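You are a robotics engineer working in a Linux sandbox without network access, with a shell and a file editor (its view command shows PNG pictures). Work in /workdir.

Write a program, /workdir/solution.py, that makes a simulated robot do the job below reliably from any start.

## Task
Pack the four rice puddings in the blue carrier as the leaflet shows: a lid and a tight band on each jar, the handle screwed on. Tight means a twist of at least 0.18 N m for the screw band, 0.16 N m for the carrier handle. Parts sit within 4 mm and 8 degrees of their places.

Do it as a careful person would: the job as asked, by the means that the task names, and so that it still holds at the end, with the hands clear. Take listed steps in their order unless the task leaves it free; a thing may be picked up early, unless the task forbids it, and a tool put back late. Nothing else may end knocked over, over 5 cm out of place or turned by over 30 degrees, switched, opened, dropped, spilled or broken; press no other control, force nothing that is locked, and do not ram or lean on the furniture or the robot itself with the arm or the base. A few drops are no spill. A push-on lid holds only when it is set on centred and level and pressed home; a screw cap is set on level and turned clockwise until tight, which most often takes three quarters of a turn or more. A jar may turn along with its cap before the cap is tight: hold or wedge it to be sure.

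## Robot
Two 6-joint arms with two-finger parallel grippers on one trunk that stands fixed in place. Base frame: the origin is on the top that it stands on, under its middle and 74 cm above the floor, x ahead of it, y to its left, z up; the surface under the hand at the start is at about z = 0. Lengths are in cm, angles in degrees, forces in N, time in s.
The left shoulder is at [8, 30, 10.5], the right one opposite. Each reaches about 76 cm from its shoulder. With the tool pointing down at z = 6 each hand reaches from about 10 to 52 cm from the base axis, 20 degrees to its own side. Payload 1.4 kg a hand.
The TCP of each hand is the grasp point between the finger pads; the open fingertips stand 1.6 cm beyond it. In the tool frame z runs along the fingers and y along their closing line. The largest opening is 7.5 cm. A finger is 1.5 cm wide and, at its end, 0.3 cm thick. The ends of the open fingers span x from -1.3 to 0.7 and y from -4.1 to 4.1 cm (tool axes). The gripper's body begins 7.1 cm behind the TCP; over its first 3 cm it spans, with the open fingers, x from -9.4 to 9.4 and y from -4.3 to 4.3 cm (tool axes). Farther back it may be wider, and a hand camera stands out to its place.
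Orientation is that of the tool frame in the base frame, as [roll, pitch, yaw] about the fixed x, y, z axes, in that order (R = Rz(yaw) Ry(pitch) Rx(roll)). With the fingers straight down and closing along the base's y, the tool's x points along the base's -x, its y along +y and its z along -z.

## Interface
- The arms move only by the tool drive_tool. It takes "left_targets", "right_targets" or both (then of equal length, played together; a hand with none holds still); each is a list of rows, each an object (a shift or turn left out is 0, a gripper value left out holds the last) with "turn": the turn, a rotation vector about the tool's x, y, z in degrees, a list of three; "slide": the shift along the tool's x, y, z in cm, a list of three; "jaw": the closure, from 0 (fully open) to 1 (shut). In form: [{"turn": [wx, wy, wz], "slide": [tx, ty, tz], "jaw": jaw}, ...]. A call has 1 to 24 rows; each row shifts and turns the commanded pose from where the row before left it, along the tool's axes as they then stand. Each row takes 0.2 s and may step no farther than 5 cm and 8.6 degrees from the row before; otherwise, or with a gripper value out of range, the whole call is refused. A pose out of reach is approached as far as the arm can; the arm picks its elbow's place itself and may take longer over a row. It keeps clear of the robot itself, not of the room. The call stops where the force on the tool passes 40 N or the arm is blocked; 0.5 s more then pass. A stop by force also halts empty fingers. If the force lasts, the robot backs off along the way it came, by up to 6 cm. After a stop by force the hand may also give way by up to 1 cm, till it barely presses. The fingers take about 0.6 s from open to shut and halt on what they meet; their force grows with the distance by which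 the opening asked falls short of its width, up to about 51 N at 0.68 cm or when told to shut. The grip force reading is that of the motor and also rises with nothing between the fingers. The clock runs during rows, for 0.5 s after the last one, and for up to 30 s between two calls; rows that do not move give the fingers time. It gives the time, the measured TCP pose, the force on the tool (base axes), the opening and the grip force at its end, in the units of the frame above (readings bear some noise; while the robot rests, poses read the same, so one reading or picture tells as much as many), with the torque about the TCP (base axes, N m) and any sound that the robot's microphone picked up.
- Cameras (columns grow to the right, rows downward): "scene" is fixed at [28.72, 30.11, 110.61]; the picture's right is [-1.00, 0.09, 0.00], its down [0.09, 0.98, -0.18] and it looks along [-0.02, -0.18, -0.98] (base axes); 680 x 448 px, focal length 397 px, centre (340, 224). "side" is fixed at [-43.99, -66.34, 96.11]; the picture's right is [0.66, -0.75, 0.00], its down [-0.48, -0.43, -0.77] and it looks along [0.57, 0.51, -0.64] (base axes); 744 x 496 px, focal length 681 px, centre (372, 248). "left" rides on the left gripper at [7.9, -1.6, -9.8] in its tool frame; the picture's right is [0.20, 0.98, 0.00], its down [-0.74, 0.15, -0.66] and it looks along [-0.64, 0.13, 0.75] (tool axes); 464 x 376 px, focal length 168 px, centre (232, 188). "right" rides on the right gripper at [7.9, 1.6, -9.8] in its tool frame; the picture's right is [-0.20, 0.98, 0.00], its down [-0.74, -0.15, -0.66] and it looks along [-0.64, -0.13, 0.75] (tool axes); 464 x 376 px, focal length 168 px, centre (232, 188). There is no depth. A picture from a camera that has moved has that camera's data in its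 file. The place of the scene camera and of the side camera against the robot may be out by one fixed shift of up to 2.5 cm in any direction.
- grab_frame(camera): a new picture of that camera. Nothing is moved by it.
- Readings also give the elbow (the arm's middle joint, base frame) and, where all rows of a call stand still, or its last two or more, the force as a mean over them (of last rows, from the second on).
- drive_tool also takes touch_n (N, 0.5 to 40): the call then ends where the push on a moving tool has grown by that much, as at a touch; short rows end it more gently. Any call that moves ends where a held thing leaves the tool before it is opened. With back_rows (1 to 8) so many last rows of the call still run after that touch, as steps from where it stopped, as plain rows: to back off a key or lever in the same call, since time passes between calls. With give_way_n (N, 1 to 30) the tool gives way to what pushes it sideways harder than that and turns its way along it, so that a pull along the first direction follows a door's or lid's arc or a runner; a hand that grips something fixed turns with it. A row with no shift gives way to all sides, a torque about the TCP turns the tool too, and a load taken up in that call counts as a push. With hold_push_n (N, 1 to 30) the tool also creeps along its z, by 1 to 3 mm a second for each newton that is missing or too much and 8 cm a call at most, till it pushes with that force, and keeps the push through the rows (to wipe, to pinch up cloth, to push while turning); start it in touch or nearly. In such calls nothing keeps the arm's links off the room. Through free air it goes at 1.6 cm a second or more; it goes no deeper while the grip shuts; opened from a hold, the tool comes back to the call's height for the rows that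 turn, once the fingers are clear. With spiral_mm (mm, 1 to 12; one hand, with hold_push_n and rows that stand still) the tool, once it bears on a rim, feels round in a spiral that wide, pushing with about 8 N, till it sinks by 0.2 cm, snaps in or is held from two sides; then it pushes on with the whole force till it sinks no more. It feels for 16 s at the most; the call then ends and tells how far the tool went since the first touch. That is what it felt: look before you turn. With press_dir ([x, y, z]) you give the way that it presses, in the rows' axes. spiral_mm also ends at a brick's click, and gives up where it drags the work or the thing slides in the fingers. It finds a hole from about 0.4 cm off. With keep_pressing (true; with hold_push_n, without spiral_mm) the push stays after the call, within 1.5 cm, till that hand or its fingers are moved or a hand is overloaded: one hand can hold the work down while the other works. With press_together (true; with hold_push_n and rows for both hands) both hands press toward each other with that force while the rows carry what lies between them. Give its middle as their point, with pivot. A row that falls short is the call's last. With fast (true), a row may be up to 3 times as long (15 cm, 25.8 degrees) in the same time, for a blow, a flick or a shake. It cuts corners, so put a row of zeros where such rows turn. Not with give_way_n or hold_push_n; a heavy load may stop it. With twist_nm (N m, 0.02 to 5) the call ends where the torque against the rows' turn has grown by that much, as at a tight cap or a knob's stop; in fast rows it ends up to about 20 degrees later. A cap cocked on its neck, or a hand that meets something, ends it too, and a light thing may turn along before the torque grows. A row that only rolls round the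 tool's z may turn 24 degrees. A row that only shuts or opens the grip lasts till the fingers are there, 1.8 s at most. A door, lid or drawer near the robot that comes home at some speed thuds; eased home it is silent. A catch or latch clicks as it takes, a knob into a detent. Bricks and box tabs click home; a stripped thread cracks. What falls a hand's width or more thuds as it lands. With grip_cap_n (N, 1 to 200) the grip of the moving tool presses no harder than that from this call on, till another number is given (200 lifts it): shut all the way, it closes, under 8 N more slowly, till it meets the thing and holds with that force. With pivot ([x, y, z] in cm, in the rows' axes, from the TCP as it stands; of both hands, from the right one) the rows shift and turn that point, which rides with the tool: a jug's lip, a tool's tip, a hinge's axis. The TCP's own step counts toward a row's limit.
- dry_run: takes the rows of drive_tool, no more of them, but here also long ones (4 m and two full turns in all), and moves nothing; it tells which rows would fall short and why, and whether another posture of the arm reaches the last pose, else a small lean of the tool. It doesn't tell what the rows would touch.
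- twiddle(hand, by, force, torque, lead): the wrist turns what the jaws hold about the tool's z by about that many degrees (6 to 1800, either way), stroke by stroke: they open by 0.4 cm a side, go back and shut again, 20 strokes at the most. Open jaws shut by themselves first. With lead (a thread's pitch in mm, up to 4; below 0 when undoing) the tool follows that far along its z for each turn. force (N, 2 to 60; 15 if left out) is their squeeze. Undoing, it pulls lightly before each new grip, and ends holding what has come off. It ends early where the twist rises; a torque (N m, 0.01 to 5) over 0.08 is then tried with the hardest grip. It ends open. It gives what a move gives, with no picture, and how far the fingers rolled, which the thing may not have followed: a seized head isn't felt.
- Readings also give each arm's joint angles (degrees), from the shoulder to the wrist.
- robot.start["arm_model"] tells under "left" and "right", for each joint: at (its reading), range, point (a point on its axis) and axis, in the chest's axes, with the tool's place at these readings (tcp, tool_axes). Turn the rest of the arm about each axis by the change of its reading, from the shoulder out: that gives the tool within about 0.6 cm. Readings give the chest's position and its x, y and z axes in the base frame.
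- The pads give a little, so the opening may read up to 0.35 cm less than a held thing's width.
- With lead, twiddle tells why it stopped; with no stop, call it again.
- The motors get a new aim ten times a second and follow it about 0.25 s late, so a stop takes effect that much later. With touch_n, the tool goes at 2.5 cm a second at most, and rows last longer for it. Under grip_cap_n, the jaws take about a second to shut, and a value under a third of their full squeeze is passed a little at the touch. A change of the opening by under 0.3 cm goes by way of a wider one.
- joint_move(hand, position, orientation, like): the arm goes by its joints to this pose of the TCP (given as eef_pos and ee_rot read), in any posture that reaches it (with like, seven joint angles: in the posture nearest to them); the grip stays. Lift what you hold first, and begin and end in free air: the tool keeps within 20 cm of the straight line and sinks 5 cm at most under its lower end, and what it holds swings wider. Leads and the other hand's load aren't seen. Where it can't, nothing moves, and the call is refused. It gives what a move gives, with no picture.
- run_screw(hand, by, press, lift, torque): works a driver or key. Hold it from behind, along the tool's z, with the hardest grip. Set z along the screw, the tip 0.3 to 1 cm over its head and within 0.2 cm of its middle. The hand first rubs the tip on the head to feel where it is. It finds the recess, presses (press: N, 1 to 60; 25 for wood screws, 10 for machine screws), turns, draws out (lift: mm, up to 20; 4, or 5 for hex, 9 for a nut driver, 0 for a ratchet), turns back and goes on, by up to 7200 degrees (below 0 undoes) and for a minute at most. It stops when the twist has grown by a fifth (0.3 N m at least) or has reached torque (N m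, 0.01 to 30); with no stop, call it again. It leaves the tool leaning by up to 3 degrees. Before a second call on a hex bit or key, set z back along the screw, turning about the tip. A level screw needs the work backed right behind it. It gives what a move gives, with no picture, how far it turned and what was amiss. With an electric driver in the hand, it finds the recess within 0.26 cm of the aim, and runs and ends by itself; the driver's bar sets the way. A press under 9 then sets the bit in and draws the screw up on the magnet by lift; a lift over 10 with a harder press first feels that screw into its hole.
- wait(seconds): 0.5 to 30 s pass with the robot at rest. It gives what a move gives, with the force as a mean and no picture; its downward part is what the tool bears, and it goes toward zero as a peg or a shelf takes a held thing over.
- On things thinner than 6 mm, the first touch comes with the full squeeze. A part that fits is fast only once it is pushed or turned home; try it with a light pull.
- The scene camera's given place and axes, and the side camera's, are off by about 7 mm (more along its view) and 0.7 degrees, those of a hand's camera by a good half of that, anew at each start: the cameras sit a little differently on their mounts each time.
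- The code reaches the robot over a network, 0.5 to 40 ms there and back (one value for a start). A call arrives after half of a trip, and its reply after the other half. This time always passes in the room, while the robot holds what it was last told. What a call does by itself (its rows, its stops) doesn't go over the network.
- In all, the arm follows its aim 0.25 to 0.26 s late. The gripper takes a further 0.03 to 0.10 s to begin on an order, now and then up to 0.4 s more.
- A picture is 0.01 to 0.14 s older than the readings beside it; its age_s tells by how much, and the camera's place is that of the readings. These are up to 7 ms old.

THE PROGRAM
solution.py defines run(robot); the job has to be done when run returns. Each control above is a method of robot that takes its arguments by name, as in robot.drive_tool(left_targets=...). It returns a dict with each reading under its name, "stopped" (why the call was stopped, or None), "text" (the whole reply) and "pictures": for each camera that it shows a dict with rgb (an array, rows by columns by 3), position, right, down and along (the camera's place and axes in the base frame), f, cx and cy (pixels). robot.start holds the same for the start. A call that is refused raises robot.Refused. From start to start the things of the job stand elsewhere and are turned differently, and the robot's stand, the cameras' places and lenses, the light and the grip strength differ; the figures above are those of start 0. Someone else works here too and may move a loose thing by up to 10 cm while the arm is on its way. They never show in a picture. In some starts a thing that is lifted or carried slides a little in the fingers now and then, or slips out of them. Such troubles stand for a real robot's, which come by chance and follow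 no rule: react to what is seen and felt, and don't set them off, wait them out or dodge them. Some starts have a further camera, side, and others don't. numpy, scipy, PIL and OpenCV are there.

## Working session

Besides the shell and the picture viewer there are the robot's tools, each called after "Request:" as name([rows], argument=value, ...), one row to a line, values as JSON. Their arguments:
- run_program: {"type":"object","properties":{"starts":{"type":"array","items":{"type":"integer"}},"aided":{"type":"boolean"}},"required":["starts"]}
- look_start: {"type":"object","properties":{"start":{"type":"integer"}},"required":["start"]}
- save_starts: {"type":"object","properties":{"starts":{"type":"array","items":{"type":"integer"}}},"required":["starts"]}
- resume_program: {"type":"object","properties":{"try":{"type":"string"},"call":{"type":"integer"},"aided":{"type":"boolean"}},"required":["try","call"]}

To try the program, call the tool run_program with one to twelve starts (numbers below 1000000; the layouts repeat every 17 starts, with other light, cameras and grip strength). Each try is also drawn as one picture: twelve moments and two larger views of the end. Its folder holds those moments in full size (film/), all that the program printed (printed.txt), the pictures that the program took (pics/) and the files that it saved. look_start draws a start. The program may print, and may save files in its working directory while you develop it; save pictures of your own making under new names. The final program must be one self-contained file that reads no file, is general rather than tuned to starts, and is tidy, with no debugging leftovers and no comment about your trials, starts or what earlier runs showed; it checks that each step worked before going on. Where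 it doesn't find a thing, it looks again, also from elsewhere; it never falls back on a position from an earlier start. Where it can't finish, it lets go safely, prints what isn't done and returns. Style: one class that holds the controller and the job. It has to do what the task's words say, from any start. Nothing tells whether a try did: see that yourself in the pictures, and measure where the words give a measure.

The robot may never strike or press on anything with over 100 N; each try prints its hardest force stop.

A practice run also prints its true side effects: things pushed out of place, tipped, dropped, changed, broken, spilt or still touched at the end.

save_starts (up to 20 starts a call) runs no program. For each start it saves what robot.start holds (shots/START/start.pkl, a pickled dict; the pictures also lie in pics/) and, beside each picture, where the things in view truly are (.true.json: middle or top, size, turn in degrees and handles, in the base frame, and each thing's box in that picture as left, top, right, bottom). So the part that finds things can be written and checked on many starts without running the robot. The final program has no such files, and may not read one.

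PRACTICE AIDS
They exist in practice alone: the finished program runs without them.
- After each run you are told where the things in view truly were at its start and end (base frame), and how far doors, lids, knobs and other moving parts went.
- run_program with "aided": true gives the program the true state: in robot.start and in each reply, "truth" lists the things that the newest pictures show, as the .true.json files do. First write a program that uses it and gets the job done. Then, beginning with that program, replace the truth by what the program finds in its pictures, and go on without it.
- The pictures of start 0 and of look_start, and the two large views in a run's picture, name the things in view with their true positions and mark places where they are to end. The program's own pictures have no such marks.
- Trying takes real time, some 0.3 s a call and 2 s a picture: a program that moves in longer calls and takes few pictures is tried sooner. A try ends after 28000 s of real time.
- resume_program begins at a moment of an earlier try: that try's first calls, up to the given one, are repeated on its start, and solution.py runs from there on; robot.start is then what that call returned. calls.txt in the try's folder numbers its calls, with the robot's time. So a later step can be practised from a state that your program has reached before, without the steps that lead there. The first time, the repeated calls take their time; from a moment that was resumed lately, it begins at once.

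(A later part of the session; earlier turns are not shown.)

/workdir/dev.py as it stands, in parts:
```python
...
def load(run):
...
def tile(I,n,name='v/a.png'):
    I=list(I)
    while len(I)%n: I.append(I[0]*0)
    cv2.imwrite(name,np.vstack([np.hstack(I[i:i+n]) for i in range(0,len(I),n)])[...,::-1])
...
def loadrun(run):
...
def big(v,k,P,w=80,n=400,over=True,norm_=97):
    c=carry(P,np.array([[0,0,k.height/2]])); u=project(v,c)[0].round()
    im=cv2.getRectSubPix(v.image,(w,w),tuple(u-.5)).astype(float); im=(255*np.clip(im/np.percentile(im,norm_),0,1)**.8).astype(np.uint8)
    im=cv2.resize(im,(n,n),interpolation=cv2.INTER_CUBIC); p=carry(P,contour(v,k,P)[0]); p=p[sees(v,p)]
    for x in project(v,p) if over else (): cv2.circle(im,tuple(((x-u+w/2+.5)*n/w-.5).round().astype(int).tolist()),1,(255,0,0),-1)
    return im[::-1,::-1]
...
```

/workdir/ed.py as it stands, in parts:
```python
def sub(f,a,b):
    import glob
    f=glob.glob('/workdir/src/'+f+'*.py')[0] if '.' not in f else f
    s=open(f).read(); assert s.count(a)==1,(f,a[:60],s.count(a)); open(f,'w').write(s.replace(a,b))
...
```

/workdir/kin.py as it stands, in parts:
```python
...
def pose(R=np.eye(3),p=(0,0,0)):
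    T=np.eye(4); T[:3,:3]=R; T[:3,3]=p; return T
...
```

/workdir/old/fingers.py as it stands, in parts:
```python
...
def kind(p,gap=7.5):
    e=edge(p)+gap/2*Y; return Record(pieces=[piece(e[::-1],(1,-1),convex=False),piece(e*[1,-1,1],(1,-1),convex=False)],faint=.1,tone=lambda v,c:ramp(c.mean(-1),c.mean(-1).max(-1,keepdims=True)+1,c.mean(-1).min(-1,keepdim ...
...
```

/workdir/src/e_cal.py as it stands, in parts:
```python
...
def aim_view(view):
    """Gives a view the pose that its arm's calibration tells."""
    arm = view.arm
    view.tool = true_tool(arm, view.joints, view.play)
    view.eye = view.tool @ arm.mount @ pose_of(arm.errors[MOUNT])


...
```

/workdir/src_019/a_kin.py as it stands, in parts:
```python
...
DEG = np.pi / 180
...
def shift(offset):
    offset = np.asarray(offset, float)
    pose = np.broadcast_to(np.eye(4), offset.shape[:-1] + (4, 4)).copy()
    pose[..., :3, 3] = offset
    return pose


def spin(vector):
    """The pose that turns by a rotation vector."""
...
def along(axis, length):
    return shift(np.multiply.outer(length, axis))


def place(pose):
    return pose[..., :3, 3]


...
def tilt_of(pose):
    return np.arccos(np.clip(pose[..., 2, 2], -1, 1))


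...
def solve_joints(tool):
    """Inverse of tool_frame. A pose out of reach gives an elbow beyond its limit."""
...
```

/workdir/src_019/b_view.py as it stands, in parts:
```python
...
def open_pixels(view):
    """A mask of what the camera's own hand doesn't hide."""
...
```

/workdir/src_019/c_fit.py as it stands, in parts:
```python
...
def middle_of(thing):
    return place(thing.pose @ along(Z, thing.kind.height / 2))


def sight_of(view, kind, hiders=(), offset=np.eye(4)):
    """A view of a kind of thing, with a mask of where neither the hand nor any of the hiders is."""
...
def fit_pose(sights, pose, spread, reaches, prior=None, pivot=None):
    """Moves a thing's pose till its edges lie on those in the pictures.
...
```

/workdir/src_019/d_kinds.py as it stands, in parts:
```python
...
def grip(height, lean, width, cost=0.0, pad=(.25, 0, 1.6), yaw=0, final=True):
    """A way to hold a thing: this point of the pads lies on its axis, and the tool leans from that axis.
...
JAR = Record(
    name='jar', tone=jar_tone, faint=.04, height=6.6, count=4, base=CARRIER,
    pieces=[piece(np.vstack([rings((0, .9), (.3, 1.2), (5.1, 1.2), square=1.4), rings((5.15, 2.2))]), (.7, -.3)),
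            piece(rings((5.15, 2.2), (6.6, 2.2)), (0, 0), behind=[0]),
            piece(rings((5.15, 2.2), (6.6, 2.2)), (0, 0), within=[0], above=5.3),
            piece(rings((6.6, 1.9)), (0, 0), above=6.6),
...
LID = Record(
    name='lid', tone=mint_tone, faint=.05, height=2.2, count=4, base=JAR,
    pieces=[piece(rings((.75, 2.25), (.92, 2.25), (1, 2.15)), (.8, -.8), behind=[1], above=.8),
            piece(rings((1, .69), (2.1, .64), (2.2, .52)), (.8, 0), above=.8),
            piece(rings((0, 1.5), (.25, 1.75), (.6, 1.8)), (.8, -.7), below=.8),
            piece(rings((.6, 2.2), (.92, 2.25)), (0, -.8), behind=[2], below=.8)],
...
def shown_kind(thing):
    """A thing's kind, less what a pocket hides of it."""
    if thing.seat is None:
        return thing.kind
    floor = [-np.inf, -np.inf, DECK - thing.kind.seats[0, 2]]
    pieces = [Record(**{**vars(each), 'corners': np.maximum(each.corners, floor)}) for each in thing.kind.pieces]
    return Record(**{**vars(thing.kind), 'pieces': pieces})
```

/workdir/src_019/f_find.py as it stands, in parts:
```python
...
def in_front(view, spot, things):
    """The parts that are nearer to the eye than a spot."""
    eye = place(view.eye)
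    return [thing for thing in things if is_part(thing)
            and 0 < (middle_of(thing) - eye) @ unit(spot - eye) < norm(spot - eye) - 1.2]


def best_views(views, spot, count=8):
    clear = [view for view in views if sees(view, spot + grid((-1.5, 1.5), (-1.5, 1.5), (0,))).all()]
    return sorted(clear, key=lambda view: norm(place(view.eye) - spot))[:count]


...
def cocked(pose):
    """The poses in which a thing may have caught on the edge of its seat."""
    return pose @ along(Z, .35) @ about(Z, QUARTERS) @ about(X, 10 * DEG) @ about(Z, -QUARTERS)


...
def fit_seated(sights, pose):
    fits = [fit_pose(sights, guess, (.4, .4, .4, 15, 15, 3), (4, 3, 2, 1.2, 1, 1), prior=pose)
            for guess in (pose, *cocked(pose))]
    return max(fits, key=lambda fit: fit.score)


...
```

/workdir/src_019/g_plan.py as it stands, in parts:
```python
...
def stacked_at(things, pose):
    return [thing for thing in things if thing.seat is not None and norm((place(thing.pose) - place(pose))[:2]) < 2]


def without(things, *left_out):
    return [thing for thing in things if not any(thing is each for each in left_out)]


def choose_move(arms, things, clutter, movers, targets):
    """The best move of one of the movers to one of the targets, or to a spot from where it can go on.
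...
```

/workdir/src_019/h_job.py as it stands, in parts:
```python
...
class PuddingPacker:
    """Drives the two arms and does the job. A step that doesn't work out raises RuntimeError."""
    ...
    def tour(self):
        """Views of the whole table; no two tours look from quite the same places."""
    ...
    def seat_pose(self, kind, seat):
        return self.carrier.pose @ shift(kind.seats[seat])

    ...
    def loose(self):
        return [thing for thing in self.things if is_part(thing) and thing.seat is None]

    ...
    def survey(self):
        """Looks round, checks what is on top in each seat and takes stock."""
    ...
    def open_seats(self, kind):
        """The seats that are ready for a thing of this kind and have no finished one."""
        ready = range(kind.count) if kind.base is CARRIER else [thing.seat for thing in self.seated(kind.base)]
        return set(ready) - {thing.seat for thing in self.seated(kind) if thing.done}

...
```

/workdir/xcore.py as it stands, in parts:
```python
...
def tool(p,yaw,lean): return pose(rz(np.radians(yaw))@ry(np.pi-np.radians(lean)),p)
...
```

```bash
cd /workdir && cat src/e_cal.py src/f_find.py; cat runs/019_start54/pics/285_right.json
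```

```text
# ---------------------------------------------------------------------------------- calibration

def aim_view(view):
    """Gives a view the pose that its arm's calibration tells."""
    arm = view.arm
    view.tool = true_tool(arm, view.joints, view.play)
    view.eye = view.tool @ arm.mount @ pose_of(arm.errors[MOUNT])


def plane(low, high, cell, height):
    xs, ys = np.arange(low[0], high[0], cell), np.arange(low[1], high[1], cell)
    return grid(xs, ys, (height,)).reshape(len(xs), len(ys), 3)


def best_rectangle(votes, points, half, turns):
    """The place and turn of the rectangle that has most of the votes inside it and fewest around it."""
    cell = points[1, 0, 0] - points[0, 0, 0]
    reach = np.ceil((norm(half) + 3) / cell) * cell
    around = plane((-reach, -reach), (reach + cell / 2, reach + cell / 2), cell, 0)
    best = []
    for turn in turns:
        outside = (abs(carry(about(Z, -turn), around))[..., :2] - half).max(-1)
        stencil = np.where(outside < 0, 1.0, -1.0 * (outside < 2)) / (outside < 0).sum()
        score = cv2.filter2D(votes.astype(np.float32), -1, stencil, borderType=cv2.BORDER_CONSTANT)
        best.append((score.max(), shift(points.reshape(-1, 3)[score.argmax()] * [1, 1, 0]) @ about(Z, turn)))
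    return max(best, key=lambda found: found[0])


def spot_carrier(views, low=(0, -50), high=(70, 50)):
    points = plane(low, high, .5, 2)
    seen = [sees(view, points) for view in views]
    votes = sum(s * blue_tone(*tint(sample(v.image, project(v, points)), v.arm.white)) for v, s in zip(views, seen))
    votes = (votes + .05) / (sum(seen) + .1 * len(views))
    return best_rectangle(votes, points, (9.8, 9.8), np.arange(0, 90, 5) * DEG)[1]


def solve_errors(arms, views, carrier):
    """Finds the arms' errors and the carrier's pose that explain where each view saw the carrier."""
    spread = np.r_[5, 5, 10 * DEG, np.tile(ERROR_SPREAD.ravel(), len(arms))]
    slack = np.diag((ERROR_UNITS[BASE] * [.04, .04, .04, .08, .08, .08]) ** 2)
    groups = [[view for view in views if view.arm is arm] for arm in arms]
    views = sum(groups, [])
    whiten = np.array([inv(np.linalg.cholesky(inv(view.certainty) / 4 + slack)) for view in views])
    sightings = np.array([view.carrier for view in views])

    def unpack(guess):
        values = guess * spread
        moved = shift([values[0], values[1], 0]) @ carrier @ about(Z, values[2])
        return moved, USUAL_ERRORS + values[3:].reshape(len(arms), 5, 6)

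    def misfit(guess):
        moved, errors = unpack(guess)
        eyes = [true_tool(arm, np.array([v.joints for v in group]), np.array([v.play for v in group]), own)
                @ arm.mount @ pose_of(own[MOUNT]) for arm, group, own in zip(arms, groups, errors) if group]
        return (whiten @ step_of(inv(moved) @ np.concatenate(eyes) @ sightings)[..., None])[..., 0]

    guess, weights = np.zeros(len(spread)), np.full(len(views), 1e-2)
    for scale in (30, 15, 8, 5, 4, 4, 4):
        now = misfit(guess)
        slopes = np.stack([(misfit(guess + 1e-4 * e) - now).ravel() / 1e-4 for e in np.eye(len(guess))], 1)
        weighted = slopes.T * weights.repeat(6)
        guess -= np.linalg.solve(weighted @ slopes + np.eye(len(guess)), weighted @ now.ravel() + guess)
        misses = norm(misfit(guess), axis=1)
        weights = 1 / (1 + (misses / scale) ** 2) ** 2 * (4 / scale) ** 2
    moved, errors = unpack(guess)
    for arm, own in zip(arms, errors):
        arm.errors = own
    for view, miss in zip(views, misses):
        view.miss = miss
    return moved


def calibrate(arms, views, carrier):
    """Calibrates the arms on the carrier's edges, and gives the carrier's pose."""
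    for reaches in ((8, 6, 5, 4, 3, 3, 2, 1.2, 1), (4, 3, 2, 1.2, 1), (2, 1.2, 1)):
        for view in views:
            view.miss = np.inf
            if sees(view, carry(carrier, CARRIER.pieces[1].corners * [.7, .7, 1])).sum() < 3:
                continue
            guess = spot_carrier([view], place(carrier) - 20, place(carrier) + 20) if reaches[0] > 4 else carrier
            fit = fit_pose([sight_of(view, CARRIER)], guess, (3, 3, 3, 5, 5, 8), reaches)
            if fit.score > .42 and fit.share > .5:
                view.carrier, view.certainty, view.miss = inv(view.eye) @ fit.pose, fit.certainty, 0.0
        usable = [view for view in views if view.miss == 0]
        if usable:
            carrier = solve_errors(arms, usable, carrier)
        for view in views:
            aim_view(view)
    return carrier


def carrier_postures(view, carrier, dice):
    """Ten safe postures, as unlike as can be, in which the camera of this view sees the whole carrier."""
    arm, marks = view.arm, carry(carrier, grid((-10.5, 0, 10.5), (-10.5, 0, 10.5), (3,)))
    joints = dice.uniform([-80, -30, -50, 25, -45, -110], [15, 50, 45, 82, 45, 110], (16000, 6)) * DEG * arm.mirror
    tools = np.concatenate([true_tool(arm, batch) for batch in np.split(joints, 8)])
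    seen = carry(view.tool @ inv(tools), marks)
    near = norm(seen[:, 4] - place(view.eye), axis=1) < 38
    joints = joints[near & (sees(view, seen).sum(1) >= 8) & (tools[:, 2, 2] < -.6)]
    centres, radii = arm_balls(arm, joints, 7.5)
    x, y, z = np.moveaxis(centres, -1, 0)
    safe = (((z - radii)[:, :-3].min(1) > 15.5) & ((x + radii - .5 * z).max(1) < marks[:, 0].max())
            & ((abs(y) + radii).max(1) < 48) & ((np.hypot(x, y) - radii).min(1) > 10)
            & ((norm(centres[..., :2] - arm.base[:2, 3], axis=2) - radii)[:, :-9].min(1) > 12))
    for centre, radius in zip(*arm_balls(arm.other, arm.other.joints, 7.5)):
        safe &= (norm(centres - centre, axis=2) - radii).min(1) > radius + 6
    joints, chosen = joints[safe][:300], [arm.joints]
    for _ in range(min(10, len(joints))):
        chosen.append(joints[norm((joints[:, None] - chosen) * [1, 1, 1, 1, 1, .7], axis=2).min(1).argmax()])
    return sorted(chosen[1:], key=lambda posture: posture[5])


# ---------------------------------------------------------------------------- finding the things

TABLE_LOW, TABLE_HIGH, CELL = (4, -68), (64, 72), .3
CLUTTER_CELL = 1.5
ROBOT_FEET = np.array([(6, 30), (6, -30), (0, 0)])


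def table_votes(views, height, measure, steepness=1):
    """The mean over all views of what they show on a level plane; steep views may count more."""
    points = plane(TABLE_LOW, TABLE_HIGH, CELL, height).astype(np.float32)
    total, weights = 0, .3 ** steepness
    for view in views:
        rays, pixels = place(view.eye).astype(np.float32) - points, project(view, points)
        weight = sample(view.open, pixels) * (25 * rays[..., 2] / np.einsum('ijk,ijk->ij', rays, rays)) ** steepness
        total, weights = total + weight * measure(view, sample(view.image, pixels)), weights + weight
    return total / weights


def tone_votes(views, height, tone):
    return table_votes(views, height, lambda view, colours: tone(*tint(colours, view.arm.white)))


def edge_directions(view, colours):
    """Edges as complex numbers of twice their angle, so that dark-to-light and light-to-dark agree."""
    shade = np.log(colours + 20)
    doubled = ((cv2.Sobel(shade, -1, 0, 1) + 1j * cv2.Sobel(shade, -1, 1, 0)) ** 2).sum(2)
    return doubled / (abs(doubled) + .5)


def ring_votes(views, height, radii):
    edges = table_votes(views, height, edge_directions, steepness=3)
    around = plane((-3.3, -3.3), (3.4, 3.4), CELL, 0) @ [1, 1j, 0]
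    stencil = np.exp(2j * np.angle(around)) * sum(np.exp(-.5 * ((abs(around) - r) / .2) ** 2) for r in radii)
    stencil /= abs(stencil).sum()
    return cv2.filter2D(edges.real, -1, stencil.real) + cv2.filter2D(edges.imag, -1, stencil.imag)


def blobs(votes, radius):
    near, far = (cv2.GaussianBlur(votes, (0, 0), share * radius / CELL) for share in (.4, 1.6))
    return near - far


def peaks(votes, count, apart=3.0):
    points = plane(TABLE_LOW, TABLE_HIGH, CELL, 0)
    highest = votes == cv2.dilate(votes, np.ones((2 * int(apart / CELL) + 1,) * 2))
    return points[highest][np.argsort(-votes[highest])[:count]]


def board_edge(spot, things):
    """How far a spot lies outside the nearest board, and the way that leads off that board."""
    edges = [(np.inf, X)]
    for board in (thing for thing in things if thing.kind is BOARD):
        local = place(inv(board.pose) @ shift(spot))[:2]
        side = (abs(local) - (14, 13)).argmax()
        edges.append(((abs(local) - (14, 13)).max(), np.sign(local[side]) * board.pose[:3, side]))
    return min(edges, key=lambda edge: edge[0])


def rests(kind, spot, things):
    """The ways in which a thing may stand with its middle over a spot: on the table, a board or its edge."""
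    outside, way = board_edge(spot, things)
    poses = [shift(spot)] * int(outside > .5) + [shift(spot + Z)] * int(outside < 2)
    for tilt in np.array([13, 23]) * DEG if -1 < outside < 5 else ():
        poses.append(shift(spot + np.sin(tilt) * (2.4 * Z - kind.height / 2 * way)) @ about(np.cross(Z, way), tilt))
    return [pose @ about(Z, yaw * DEG) for pose in poses for yaw in ((0, 30, 60) if kind is JAR else (0,))]


def tumbled(kind, yaw, tilt, roll):
    """The pose of a thing that is so turned, with its middle over the origin and its lowest point level with it."""
    pose = about(Z, yaw * DEG) @ about(Y, tilt * DEG) @ about(Z, roll * DEG) @ along(Z, -kind.height / 2)
    return along(Z, -carry(pose, corners_of(kind))[:, 2].min()) @ pose


def carrier_edge(spot, things):
    """How far a spot lies outside the carrier, which is the first of the things."""
    return abs(place(inv(things[0].pose) @ shift(spot))[:2]).max() - 9.5


def floor_at(spot, things):
    """The height of the table, the board or the carrier's deck at a spot."""
    return DECK if carrier_edge(spot, things) < 0 else 1.0 * (board_edge(spot, things)[0] < 0)


def fallen_guesses(views, kind, things, found):
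    """Lists of poses, one list for each doubtful find and each further place to which a thing may have fallen."""
    parts = [thing for thing in things if is_part(thing)] + found
    views = [Record(**{**vars(view), 'open': sight_of(view, kind, parts).mask}) for view in views]
    heights = np.add((0, 1, DECK), {'jar': 3, 'lid': 1.2, 'band': 1.5, 'handle': 1.6}[kind.name])
    if kind is BAND:
        votes = [ring_votes(views, height, (1.6, 2.65)) for height in heights]
    else:
        votes = [blobs(tone_votes(views, height, cream_tone if kind is JAR else kind.tone), 2.8) for height in heights]
    poses = [tumbled(kind, yaw, tilt, roll) for tilt in kind.tumbles for roll in kind.rolls
             for yaw in np.linspace(0, 360, 1 + int(12 * np.sin(tilt * DEG)), endpoint=False)]
    feet = [min(carry(pose, corners_of(kind)), key=lambda corner: corner[2]) for pose in poses]
    doubtful = [middle_of(thing) * [1, 1, 0] for thing in found if thing.score < .72]
    for spot in (*doubtful, *peaks(np.max(votes, 0), 3)):
        yield [shift(spot + floor_at(spot + foot, things) * Z) @ pose for foot, pose in zip(feet, poses)]


def guesses(views, kind, things):
    """Lists of poses, one list for each place where a thing of this kind may be."""
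    if kind is BOARD:
        votes, points = tone_votes(views, 1, board_tone)[::2, ::2], plane(TABLE_LOW, TABLE_HIGH, CELL, 0)[::2, ::2]
        for _ in range(3):
            pose = best_rectangle(votes, points, (14, 13), np.arange(0, 180, 3) * DEG)[1]
            votes = votes * (abs(carry(inv(pose), points)).max(-1) > 14)
            yield [pose, pose @ about(Z, 90 * DEG)]
    elif kind is JAR:
        rims = np.max([ring_votes(views, height, (1.9, 2.2, 2.7)) for height in (5.2, 6.2)], 0)
        for spot in peaks(blobs(tone_votes(views, 3.5, cream_tone), 3) + .5 * blobs(rims, 1.5), 10):
            yield rests(kind, spot, things)
    elif kind is LID:
        for spot in peaks(blobs(tone_votes(views, 1.5, mint_tone), 2.2), 8):
            yield rests(kind, spot, things) + [shift(spot + Z) @ about(X, 3 * DEG)]
    elif kind is BAND:
        for spot in peaks(np.max([ring_votes(views, height, (1.6, 2.65)) for height in (1.6, 2.1, 2.6)], 0), 10):
            yield rests(kind, spot, things) + [shift(spot + Z) @ about(X, 3 * DEG)]
    else:
        low, middle, high = (tone_votes(views, height, brown_tone) for height in (2, 7, 11))
        for spot in peaks(np.minimum(blobs(high, 1.8), blobs(middle, 1.8)), 3):
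            yield rests(kind, spot, things)
        points, low = plane(TABLE_LOW, TABLE_HIGH, CELL, 0), low - .5 * middle
        for _ in range(4):
            pose = best_rectangle(low, points, (6, 1.3), np.arange(0, 180, 8) * DEG)[1]
            low = low * (norm(points - place(pose), axis=-1) > 4)
            yield [pose @ along(Z, 1.9) @ about(Y, way * 87 * DEG) @ along(Z, slide - 6.1)
                   for way in (1, -1) for slide in (-1.5, 0, 1.5)]


def in_front(view, spot, things):
    """The parts that are nearer to the eye than a spot."""
    eye = place(view.eye)
    return [thing for thing in things if is_part(thing)
            and 0 < (middle_of(thing) - eye) @ unit(spot - eye) < norm(spot - eye) - 1.2]


def best_views(views, spot, count=8):
    clear = [view for view in views if sees(view, spot + grid((-1.5, 1.5), (-1.5, 1.5), (0,))).all()]
    return sorted(clear, key=lambda view: norm(place(view.eye) - spot))[:count]


def leeway(pose):
    """How far a fit may take a thing from a guess: what stands level stays so."""
    return (2, 2, .08, .3, .3, 30) if is_level(pose) else (2, 2, .5, 12, 12, 30)


def refit(sights, pose, spread):
    """Fits a thing whose pose is roughly known. A jar's turn shows only faintly, so several are tried."""
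    turns = np.array([0, -15, 15, -30, 30, 45] if sights and sights[0].kind is JAR else [0]) * DEG
    return max((fit_pose(sights, turned, spread, (5, 3, 2, 1.2, 1, 1)) for turned in pose @ about(Z, turns)),
               key=lambda fit: fit.score)


def cocked(pose):
    """The poses in which a thing may have caught on the edge of its seat."""
    return pose @ along(Z, .35) @ about(Z, QUARTERS) @ about(X, 10 * DEG) @ about(Z, -QUARTERS)


def perched(kind, jar):
    """The poses in which a lid or a band may hang aslant or lie upside down on top of a jar."""
    yaws, tilts = grid(np.arange(0, 360, 45), (35, 165)).T * DEG
    return (shift(place(jar.pose) + 7.2 * Z) @ about(Z, yaws) @ along(X, 2.2 * np.sin(tilts)) @ about(Y, tilts)
            @ along(Z, -kind.height / 2))


def fit_seated(sights, pose):
    fits = [fit_pose(sights, guess, (.4, .4, .4, 15, 15, 3), (4, 3, 2, 1.2, 1, 1), prior=pose)
            for guess in (pose, *cocked(pose))]
    return max(fits, key=lambda fit: fit.score)


def fit_hold(view, hold, others):
    """Fits a held thing, which may have slid down in the fingers or swung between them; a band may also sit askew."""
    kind, gripped, last = hold.thing.kind, view.tool @ hold.first, view.tool @ hold.pose
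    pads = view.tool @ along(Z, .8) @ about(Y, (hold.grip.lean - 180) * DEG)
    view, corners = Record(**{**vars(view), 'open': view.open.copy()}), carry(hold.first, corners_of(kind))
    before_fingers = corners[corners[:, 0] >= min(.7, corners[:, 0].max())]
    fill_hull(view.open, project(view, carry(view.tool, before_fingers)), 1, grow=1)
    view.open[[0, 1, 2, -3, -2, -1]] = view.open[:, [0, 1, 2, -3, -2, -1]] = 0
    higher = [other for other in others if middle_of(other)[2] > last[2, 3]]
    sight = sight_of(view, kind, in_front(view, place(last), higher))
    fits, spread = [], (.4, .1, .4, 8 if kind is BAND else 1.5, 4, 4)
    for guess in [last] + [along(Z, -slide) @ pads @ about(Y, swing * DEG) @ inv(pads) @ gripped
                           for slide, swing in grid(np.arange(0, min(kind.height / 2, 2.5), .6), (0, -8, 8, -17, 17))]:
        fit = fit_pose([sight], guess, spread, (7, 4, 3, 2, 1.2, 1)[2 * (guess is last):], pivot=pads)
        fits.append((fit.score + .04 * alike(fit.pose, last), fit))
    return max(fits, key=lambda fit: fit[0])[1]


def find_all(views, kind, things, places):
    """The things of a kind that the views show at these places."""
    found = []
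    for poses in places:
        spot = place(poses[0] @ along(Z, kind.height / 2))
        sights = [sight_of(view, kind, in_front(view, spot, things)) for view in best_views(views, spot)]
        fits = []
        for pose in poses:
            rough = fit_pose(sights[:5], pose, leeway(pose), (7, 4, 2, 1.5))
            fits.append((rough.score, rough.pose, pose))
        fits = [fit_pose(sights, rough, leeway(pose), (3.5, 2, 1.2, 1, 1), prior=pose)
                for _, rough, pose in sorted(fits, key=lambda fit: -fit[0])[:3]]
        fit = max(fits, key=lambda f: f.score + .05 * (np.sin(tilt_of(f.pose)) < .4 * DEG))
        if kind is JAR and fit.score > .5:
            fit = refit(sights, fit.pose, leeway(fit.pose))
        if fit.score > .56 and len(fit.scores) > 1 and norm(ROBOT_FEET - place(fit.pose)[:2], axis=1).min() > 7:
            found.append(Record(kind=kind, pose=fit.pose, score=fit.score))
    return found


def clutter_distances(views, things):
    """A grid of distances to whatever else stands around the work: all that is never seen as wood or wall."""
    shape = np.ceil(np.r_[np.subtract(TABLE_HIGH, TABLE_LOW), 30] / CLUTTER_CELL).astype(int)
    points = CLUTTER_CELL * (np.moveaxis(np.indices(shape), 0, -1) + .5) + np.r_[TABLE_LOW, 0]
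    seen = empty = 0
    for view in views:
        red, blue = tint(cv2.blur(view.image, (3, 3)), view.arm.white)
        seen = seen + sees(view, points)
        empty = empty + sees(view, points, view.open * (blue < -.11) * (red < -.85 * blue))
    known = [carry(thing.pose, 1.4 * thing.kind.pieces[0].corners if thing.kind is not BOARD
                   else thing.kind.pieces[0].corners)[:, :2] for thing in things]
    work = np.zeros(shape[:2], np.uint8)
    fill_hull(work, ((np.vstack(known + [ROBOT_FEET * [1, 1.3]]) - TABLE_LOW) / CLUTTER_CELL - .5)[:, ::-1], 1, grow=1)
    solid = binary_opening((seen >= 3) & (empty < .08 * seen) & (work == 0)[..., None], np.ones((2, 2, 1)))
    solid[0, 0, 0] = True
    return CLUTTER_CELL * (distance_transform_edt(~solid) - .5)
{"position": [32.14, -1.88, 17.3], "right": [-0.7058, 0.6996, 0.1119], "down": [0.2112, 0.057, 0.9758], "along": [0.6762, 0.7123, -0.1879], "f": 167.7, "cx": 232.0, "cy": 188.0, "age_s": 0.108}
```

```bash
cd /workdir && cat >> dev.py <<'E'
def picview(run,name,arm,gap,play=np.zeros(6)):
    import json
    p=json.load(open(f'runs/{run}/pics/{name}.json')); im=cv2.imread(f'runs/{run}/pics/{name}.png')[...,::-1]
    eye=shift(p['position'])@spin(Rotation.from_matrix(np.transpose([p[k] for k in('right','down','along')])).as_rotvec())
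    v=Record(arm=arm,image=np.ascontiguousarray(im),focal=p['f'],centre=np.array([p['cx'],p['cy']])-.5,joints=solve_joints(inv(arm.base)@eye@inv(arm.mount)),play=play,gap=gap,name=name)
    aim_view(v); v.open=open_pixels(v); return v
E
cat > t55.py <<'E'
from dev import *
I=[]
def show(views,thing,things):
    others=without(things,thing); S=[sight_of(v,shown_kind(thing),in_front(v,middle_of(thing),others)) for v in views]
    for g in (thing.pose,*cocked(thing.pose)):
        f=fit_pose(S,g,(.4,.4,.4,15,15,3),(4,3,2,1.2,1,1),prior=thing.pose); print('   %.2f'%f.score,f.scores,place(f.pose)-place(thing.pose),'tilt %.1f'%(tilt_of(f.pose)/DEG))
    f=fit_pose(S,thing.pose,(.4,.4,.2,.5,.5,3),(4,3,2,1.2,1,1),prior=thing.pose); print('  L %.2f'%f.score,f.scores,place(f.pose)-place(thing.pose),'tilt %.1f'%(tilt_of(f.pose)/DEG))
    f=fit_seated(S,thing.pose)
    for v in views: I.append(big(v,shown_kind(thing),f.pose,w=70 if thing.kind is LID else 110,n=280))
for s,name,kind,tour in((54,'285_right',LID,(291,323)),(54,'404_left',JAR,None),(55,'165_left',JAR,None)):
    A,V=loadrun(f'020_start{s}'); A={a.name:a for a in A}
    C=[v for v in V if v.by=='bring'][3].things[0]
    things=[C]+[Record(kind=k,seat=i,pose=C.pose@shift(k.seats[i])) for k in ((JAR,LID) if s==54 else (JAR,)) for i in range(4)]
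    v=picview(f'019_start{s}',name,A[name.split('_')[1]],3.5 if kind is LID else 7.4)
    thing=min([t for t in things if t.kind is kind],key=lambda t:norm(place(t.pose)-place(v.tool@along(Z,3))))
    if s==55: things=[t for t in things if t is thing or t.kind is not JAR or place(t.pose)[0]>40]
    print(s,name,place(thing.pose)); show([v],thing,things)
    if tour:
        W=[picview(f'019_start{s}',f[:-4],A[f[:-4].split('_')[1]],7.5) for f in sorted(os.listdir(f'runs/019_start{s}/pics')) if f.endswith('png') and tour[0]<=int(f[:3])<=tour[1]]
        W=best_views(W,middle_of(thing)); print([w.name for w in W]); show(W,thing,things)
tile(I,4)
E
python t55.py
```

```text
54 285_right [40.98  7.29  7.  ]
   0.84 [0.84] [ 0.11 -0.01  0.25] tilt 7.8
   0.84 [0.84] [ 0.11 -0.01  0.25] tilt 7.9
   0.84 [0.84] [ 0.11 -0.01  0.25] tilt 7.9
   0.84 [0.84] [ 0.11 -0.01  0.25] tilt 7.9
   0.84 [0.84] [ 0.11 -0.01  0.24] tilt 7.9
  L 0.48 [0.48] [0.27 0.18 0.12] tilt 0.0
['300_left', '307_right', '297_left', '319_left', '316_left', '317_right', '314_right', '294_left']
   0.81 [0.83 0.85 0.83 0.73 0.83 0.74 0.78 0.85] [-0.22 -0.23  0.53] tilt 10.4
   0.81 [0.83 0.85 0.84 0.72 0.83 0.74 0.76 0.85] [-0.22 -0.23  0.53] tilt 10.0
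   0.81 [0.82 0.85 0.84 0.74 0.84 0.74 0.78 0.85] [-0.22 -0.24  0.53] tilt 10.5
   0.81 [0.82 0.85 0.84 0.72 0.83 0.74 0.76 0.85] [-0.22 -0.23  0.53] tilt 9.9
   0.81 [0.83 0.85 0.83 0.74 0.84 0.74 0.78 0.85] [-0.22 -0.23  0.53] tilt 10.5
  L 0.64 [0.65 0.69 0.68 0.71 0.72 0.45 0.48 0.67] [-0.04 -0.22  0.2 ] tilt 0.0
54 404_left [40.98  7.29  1.  ]
   0.63 [0.63] [-0.1  -0.01  0.04] tilt 0.4
   0.46 [0.46] [ 0.04 -0.04  0.05] tilt 9.7
   0.53 [0.53] [-0.07 -0.16  0.1 ] tilt 3.6
   0.61 [0.61] [ 0.05 -0.   -0.03] tilt 3.2
   0.60 [0.6] [-0.06  0.06  0.09] tilt 1.2
  L 0.63 [0.63] [-0.09  0.01  0.  ] tilt 0.0
55 165_left [34.94 10.97  1.  ]
   0.70 [0.7] [-0.08  0.01 -0.04] tilt 0.9
   0.70 [0.7] [-0.11 -0.03 -0.09] tilt 2.3
   0.64 [0.64] [-0.18 -0.1  -0.51] tilt 16.3
   0.64 [0.64] [-0.12 -0.11 -0.1 ] tilt 3.0
   0.67 [0.67] [-0.07 -0.03 -0.39] tilt 2.5
  L 0.69 [0.69] [ 0.    0.02 -0.04] tilt 0.1
```

View /workdir/v/a.png

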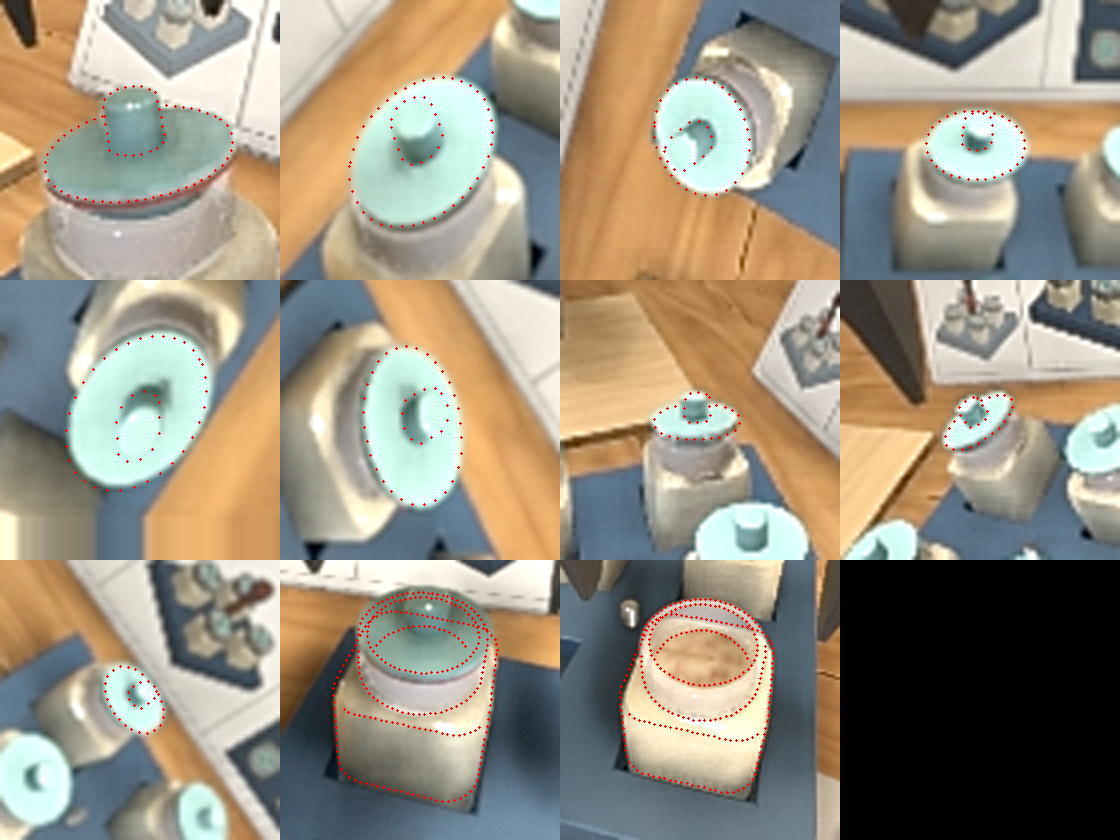

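```bash
cd /workdir && cat src/g_plan.py
```

```text
# ------------------------------------------------------------------------------------- planning

STRETCHED = -36 * DEG
TABLE_AND_TRUNK = (200, 200, 0, -50, -.2), (0, 0, 5.2, 0, 9), (0, 0, 3.6, 0, 14), (0, 0, 2.3, 0, 90)


def room_around(arm, things, clutter):
    """What an arm has to keep clear of."""
    solids = [(np.eye(4), solid) for solid in TABLE_AND_TRUNK]
    solids += [(thing.pose, solid) for thing in things for solid in thing.kind.solids]
    solids += [(thing.pose @ along(Y, peg), (0, 0, .4, 0, 2))
               for thing in things if thing.kind is BOARD for peg in (-9, 9)]
    solids += [(shift(centre), (0, 0, radius + 2, -radius - 2, radius + 2))
               for centre, radius in zip(*arm_balls(arm.other, arm.other.parked, 4)) if not .2 < radius < 1.7]
    solids += [(arm.other.base, (0, 0, 4.5, -11, 5))]
    solids += [(each.base, (3.6, 10, 0, -11, -10)) for each in (arm, arm.other)]
    poses, sizes = (np.array(column, np.float32) for column in zip(*solids))
    return Record(poses=poses, sizes=sizes, clutter=clutter)


def distances(room, points):
    """How far each point lies from the nearest solid."""
    flat = points.reshape(-1, 3).astype(np.float32)
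    nearest = np.full(len(flat), 12, np.float32)
    for pose, (length, width, radius, bottom, top) in zip(room.poses, room.sizes):
        x, y, z = ((flat - place(pose)) @ pose[:3, :3]).T
        x, y = abs(x) - length, abs(y) - width
        side = np.sqrt(x.clip(0) ** 2 + y.clip(0) ** 2) + np.maximum(x, y).clip(None, 0) - radius
        level = np.maximum(bottom - z, z - top)
        gap = np.sqrt(side.clip(0) ** 2 + level.clip(0) ** 2) + np.maximum(side, level).clip(None, 0)
        nearest = np.minimum(nearest, gap)
    return nearest.reshape(points.shape[:-1])


def clutter_at(room, points):
    cells = (points - np.r_[TABLE_LOW, 0]) / CLUTTER_CELL - .5
    return map_coordinates(room.clutter, np.moveaxis(cells, -1, 0), order=1, mode='nearest')


def own_gap(joints, gap):
    """How near the hand comes to its own arm's pedestal and upper link."""
    frames, balls = link_frames(joints), hand_balls(gap)
    centres = carry(frames[..., 6, :, :], balls[..., :3])
    upper = carry(inv(frames[..., 1, :, :]), centres)
    nearest = np.minimum(np.hypot(norm(centres[..., :2], axis=-1), (centres[..., 2] - 1.5).clip(0)) - 4.4,
                         np.hypot(norm(upper[..., :2], axis=-1), upper[..., 2].clip(None, 0)) - 2.7)
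    return (nearest - balls[..., 3]).min(-1)


def crowding(room, arm, joints, gap, margin, load=None):
    """For a list of postures: the narrowest gap, and a cost for all that is nearer than the margin."""
    centres, radii = arm_balls(arm, joints, gap)
    centres, radii = centres[:, :-3], (radii + .7 * (radii > 1))[:-3]
    if load is not None:
        centres, radii = np.hstack([centres, carry(true_tool(arm, joints), load)]), np.r_[radii, 0 * load[:, 0]]
    own = np.minimum(own_gap(joints, gap) - .5, own_gap(joints + arm.errors[ZEROS], gap))
    worst = np.sort(distances(room, centres) - radii, axis=1)[:, :12]
    clear = (clutter_at(room, centres) - radii).min(1)
    pinch = clutter_at(room, centres[:, [0, len(FINGER_BALLS)]].mean(1))
    soft = (1 - clear).clip(0) ** 2 / 4 + 4 * (1.5 - pinch).clip(0, 2) ** 2 + (1.7 - own / 1.5).clip(0) ** 2
    return np.minimum(worst[:, 0], own), ((1 - worst / margin).clip(0) ** 2).sum(1) + soft


def joint_path(arm, postures):
    """A dense path of motor poses from an arm's aim through some postures."""
    postures = [solve_joints(arm.aim), *postures]
    legs = [np.linspace(a, b, 2 + int(abs(a - b).max() / (.1 * DEG)))[1:] for a, b in zip(postures, postures[1:])]
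    return np.concatenate([[arm.aim], tool_frame(np.vstack(legs))])


def rows_along(path, pace, most=np.inf):
    """Rows that follow a dense path in even steps; at a pace of 1 they are nearly as long as a row may be."""
    steps = step_of(inv(path[:-1]) @ path[1:])
    run = np.r_[0, np.cumsum(np.maximum(norm(steps[:, :3], axis=1) / 4.4, norm(steps[:, 3:], axis=1) / (7.8 * DEG)))]
    marks = np.searchsorted(run, np.linspace(0, run[-1], int(min(1 + run[-1] / pace, most)), endpoint=False))
    poses = path[np.r_[marks, -1]]
    return [{'slide': step[:3].tolist(), 'turn': (step[3:] / DEG).tolist()}
            for step in step_of(inv(poses[:-1]) @ poses[1:])]


def way_out(pose):
    """The direction in which a thing that lies so is lifted."""
    return pose[:3, 2] if tilt_of(pose) < 45 * DEG else Z


def tool_costs(room, arm, tools, gaps, lift):
    """How awkward each tool pose is, along with the way up from it; infinite if it can't be done."""
    costs = np.where(carry(tools, hand_balls(4)[:, :3])[..., 2].min(-1) > 0, 0, np.inf)
    for offset in (0 * lift, lift):
        able = np.isfinite(costs)
        joints = motor_joints(arm, shift(offset) @ tools[able])
        spare = joint_room(joints) / DEG
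        more = np.where(spare > 1, (1 - spare / 10).clip(0) ** 2, np.inf)
        swing, _, elbow, _, _, roll = joints.T / DEG
        more += ((abs(swing) - 80).clip(0) / 15) ** 2 + ((-15 - elbow).clip(0) / 25) ** 2 + (roll / 148) ** 2
        if (spare > 1).any():
            narrowest, cost = crowding(room, arm, joints[spare > 1], (gaps * able)[able][spare > 1], 1.0)
            more[spare > 1] += np.where(narrowest > .2, cost, np.inf)
        costs[able] += more
    return costs


def grip_choices(room, arm, kind, poses):
    """For each of a kind's grips, its cost and its best yaw at a thing that lies so."""
    tools = poses[..., None, None, :, :] @ about(Z, kind.yaws) @ np.array([[each.pose] for each in kind.grips])
    costs = tool_costs(room, arm, tools, np.array([[each.opening] for each in kind.grips]), 2 * Z)
    for failed in arm.failures:
        costs += 4 * np.exp(-norm(step_of(inv(failed) @ tools) / [3, 3, 3, .5, .5, .5], axis=-1) ** 2)
    return costs.min(-1), kind.yaws[costs.argmin(-1)]


def raised(arm, tool, offset):
    """The joints for a shifted tool, leaning outward as far as the wrist needs; None if out of reach."""
    sideways = unit(np.cross(place(tool) - place(arm.base), Z))
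    leans = np.r_[0:50:2, -2:-30:-2] * DEG
    joints = motor_joints(arm, shift(place(tool) + offset) @ about(sideways, leans) @ shift(-place(tool)) @ tool)
    return next(iter(joints[joint_room(joints) > .5 * DEG]), None)


def hover_over(arm, tool, pose, rise):
    """The joints for a hand that is about to grip a thing: above it, and drawn back along the fingers."""
    up = way_out(pose)
    back = up - tool[:3, 2]
    return raised(arm, tool, rise * back / max(back @ up, 1))


def ladder(arm, joints):
    """A posture, and those that raise its tool rung by rung."""
    rungs, tool = [joints], true_tool(arm, joints)
    while len(rungs) < 8 and (higher := raised(arm, tool, 3 * len(rungs) * Z)) is not None:
        rungs.append(higher)
    return rungs


def find_paths(room, arm, goal, gap, load=None, upright=None):
    """Ways to a posture, the best first: up, across and down. A load's upright axis is kept near the vertical."""
    ups, downs, found = ladder(arm, arm.joints), ladder(arm, goal), []
    ways = grid(range(len(ups)), range(len(downs)), (0, -7, 7, -14, 14), (0, 8)).astype(int)
    efforts = abs(ways) @ (.8, .8, .35, .6)
    for effort, (up, down, bulge, arch) in zip(np.sort(efforts), ways[efforts.argsort()]):
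        if len(found) > 25 or (len(found) > 5 and effort > min(cost for cost, _ in found)):
            break
        middle = true_tool(arm, (ups[up] + downs[down]) / 2)
        middle = raised(arm, middle, bulge * unit((place(middle) - place(arm.base)) * [1, 1, 0]) + arch * Z)
        path = [joints for joints in (*ups[:up + 1], middle, *downs[down::-1]) if joints is not None]
        legs = [np.linspace(a, b, 2 + int(abs(a - b).max() / (3 * DEG)))[1:] for a, b in zip(path, path[1:])]
        dense = np.vstack([arm.joints, *legs])
        narrowest, costs = crowding(room, arm, dense, gap, 2.5, load)
        if upright is not None:
            tilts = np.arccos(true_tool(arm, dense)[:, 2, :3] @ upright * .9999) / DEG
            costs += ((tilts - max(10, tilts[0], tilts[-1])).clip(0) / 12) ** 2
        if narrowest.min() > min(narrowest[0], narrowest[-1], 1) - .7:
            found.append((costs[1:-1].sum() + 100 * (.5 - narrowest[1:-1]).clip(0).sum() + effort, path[1:]))
    return [path for _, path in sorted(found, key=lambda way: way[0])]


def longest_stroke(room, arm, axis, holding, gap):
    """The yaws, falling, over which a hand can turn clockwise round an upright axis in this grip."""
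    yaws = np.arange(360, 0, -5) * DEG
    joints = motor_joints(arm, axis @ about(Z, yaws) @ holding)
    able = (joint_room(joints) > 2 * DEG) & (abs(joints[:, 5]) < 100 * DEG) & (joints[:, 2] > STRETCHED + 2 * DEG)
    if able.any():
        able[able] = crowding(room, arm, joints[able], gap, 1.0)[0] > .5
    order = np.roll(np.arange(len(yaws)), -able.argmin())
    runs = [run[able[run]] for run in np.split(order, np.flatnonzero(~able[order]))]
    return np.unwrap(yaws[max(runs, key=len)])[:37]


def free_spots(room, things, arm):
    """Level, empty places in an arm's reach, where a thing can be set down to grip it anew."""
    spots = []
    for spot in grid(np.arange(16, 47, 3), np.arange(-45, 46, 3), (0,)):
        outside = board_edge(spot, things)[0]
        spot = spot + (outside < 0) * Z
        around = spot + grid((-3, 0, 3), (-3, 0, 3), (1.5,))
        if (abs(outside) > 4.5 and 18 < norm(spot - place(arm.base)) < 55
                and all(norm(spot - other) > 5.5 for other in spots)
                and distances(room, around).min() > 1.6 and clutter_at(room, around).min() > 4):
            spots.append(spot)
    return spots


def set_downs(arm, kind, spot):
    """Ways to leave a thing at a spot: each is a pose of rest, with the poses of release and their costs.

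    What is let go aslant on an edge rights itself; it may also be laid on its side.
    """
    away, (edge, steepest) = spot - place(arm.base), kind.footing
    level = shift(spot) @ about(Z, np.arctan2(away[1], away[0]))
    yaws, shares = np.vstack([(0, 0), grid(QUARTERS, (.35, .7, 1))]).T
    aslant = about(Z, yaws) @ along(X, edge) @ about(Y, shares * steepest * DEG) @ along(X, -edge)
    aslant = along(Z, -carry(aslant, corners_of(kind))[..., 2].min(1)) @ aslant
    for roll in kind.rolls:
        rest = level @ about(Z, roll * DEG)
        yield rest, rest @ aslant, 4 * shares + 2 * (shares > 0)
    for yaw, roll in grid((-110, 110, -60, 60), kind.rolls):
        poses = level @ [tumbled(kind, yaw, kind.tumbles[0] + more, roll) for more in (0, 7)]
        yield poses[0], poses, np.array([3.0, 4.0]) + 2 * (abs(yaw) < 90)


def stacked_at(things, pose):
    return [thing for thing in things if thing.seat is not None and norm((place(thing.pose) - place(pose))[:2]) < 2]


def without(things, *left_out):
    return [thing for thing in things if not any(thing is each for each in left_out)]


def choose_move(arms, things, clutter, movers, targets):
    """The best move of one of the movers to one of the targets, or to a spot from where it can go on.

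    With no targets, any spot where it stands upright will do.
    """
    kind = movers[0].kind
    extra = np.array([each.cost for each in kind.grips])

    def choices(arm, poses, *ignored):
        return grip_choices(room_around(arm, without(things, *ignored), clutter), arm, kind, poses)

    def cheapest(picks, places):
        moves = [Record(cost=costs.min(), arm=arm, thing=thing, goal=goal,
                        grip=kind.grips[costs.argmin()], yaw=yaws[costs.argmin()])
                 for arm, thing, (pick_costs, yaws) in picks for hand, goal, place_costs in places if hand is arm
                 for costs in [pick_costs + place_costs + extra]]
        return min(moves, key=lambda move: move.cost, default=Record(cost=np.inf))

    def seat_costs(arm, pose):
        """Jars go to the far pockets first, so that they needn't be carried over each other."""
        costs = choices(arm, pose @ along(Z, kind.travel), *stacked_at(things, pose))[0]
        costs += .12 * max(0, 48 - norm(place(pose) - place(arm.base))) * (kind is JAR)
        return np.where([each.final for each in kind.grips], costs, np.inf)

    picks = [(arm, thing, choices(arm, thing.pose, thing, *stacked_at(things, thing.pose)))
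             for arm in arms for thing in movers]
    seats = [(arm, Record(seat=seat, pose=pose), seat_costs(arm, pose))
             for arm in arms for seat, pose in targets.items()]
    move = cheapest(picks, seats)
    for arm in arms:
        easiest = min((costs + extra).min() for hand, _, (costs, _) in picks if hand is arm)
        for spot in free_spots(room_around(arm, things, clutter), things, arm):
            for rest, poses, costs in set_downs(arm, kind, spot) if easiest + 7 < move.cost else ():
                onward = cheapest([(hand, None, choices(hand, rest)) for hand in arms], seats).cost + 4
                onward = min(onward, 14) if not is_level(rest) else onward if targets else 4
                if easiest + onward + costs.min() < move.cost:
                    stops = [(arm, Record(seat=None, pose=pose, rest=rest), own + cost + onward)
                             for pose, own, cost in zip(poses, choices(arm, poses)[0], costs)]
                    move = min(move, cheapest(picks, stops), key=lambda move: move.cost)
    return move if move.cost < 45 else None
```

```bash
cd /workdir && grep -n -A4 "def alike\|def is_level" src/a_kin.py; cat > t56.py <<'E'
from dev import *
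s=54
A,V=loadrun(f'020_start{s}'); D={a.name:a for a in A}
for a in A: a.hold=None
C=[v for v in V if v.by=='bring'][3].things[0]
job=PuddingPacker.__new__(PuddingPacker); job.arms=A; job.carrier=C; job.dice=np.random.default_rng(0); job.handled={'jar','lid'}
job.things=[C]+[Record(kind=k,seat=i,pose=C.pose@shift(k.seats[i]),done=True,stray=False,riders=[]) for k in (JAR,LID) for i in range(4)]
W=[picview(f'019_start{s}',f[:-4],D[f[:-4].split('_')[1]],7.5) for f in sorted(os.listdir(f'runs/019_start{s}/pics')) if f.endswith('png') and 291<=int(f[:3])<=323]
job.tour=lambda:W
job.survey()
for t in job.things[1:]: print(t.kind.name,t.seat,place(t.pose),'%.0f'%(tilt_of(t.pose)/DEG),t.stray)
movers=[t for t in job.loose() if t.kind is LID]
m=choose_move(A,job.things,job.clutter,movers,{i:job.seat_pose(LID,i) for i in job.open_seats(LID)})
print(m and (m.arm.name,m.cost,m.grip.lean,m.goal.seat))
E
python t56.py | tail -8
python - <<'E'
import sys; sys.path.insert(0,'/workdir')
from ed import *
sub('g',"""    kind = movers[0].kind
    extra""","""    kind, leaving = movers[0].kind, movers if len(movers) == 1 else []
    extra""")
sub('g',"""*stacked_at(things, pose))[0]""","""*stacked_at(things, pose), *leaving)[0]""")
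E
python t56.py | tail -1
```

```text
70:def is_level(pose):
71-    return np.sin(tilt_of(pose)) < 2 * DEG
72-
73-
74-def yaw_of(pose):
--
78:def alike(pose, other):
79-    step = step_of(inv(pose) @ other)
80-    return norm(step[:3]) < .9 and norm(step[3:]) < 8 * DEG
81-
82-
board None [ 33.91 -27.4    0.  ] 0 False
handle None [ 14.45 -24.88   1.77] 87 False
lid None [40.71  7.06  7.59] 11 True
band None [ 23.57 -26.58   1.01] 0 False
band None [ 43.44 -40.1    1.01] 0 False
band None [ 46.61 -27.1    1.02] 0 False
band None [ 24.94 -37.27   1.01] 0 False
None
('left', np.float64(0.032471973865827605), 18, 2)
```

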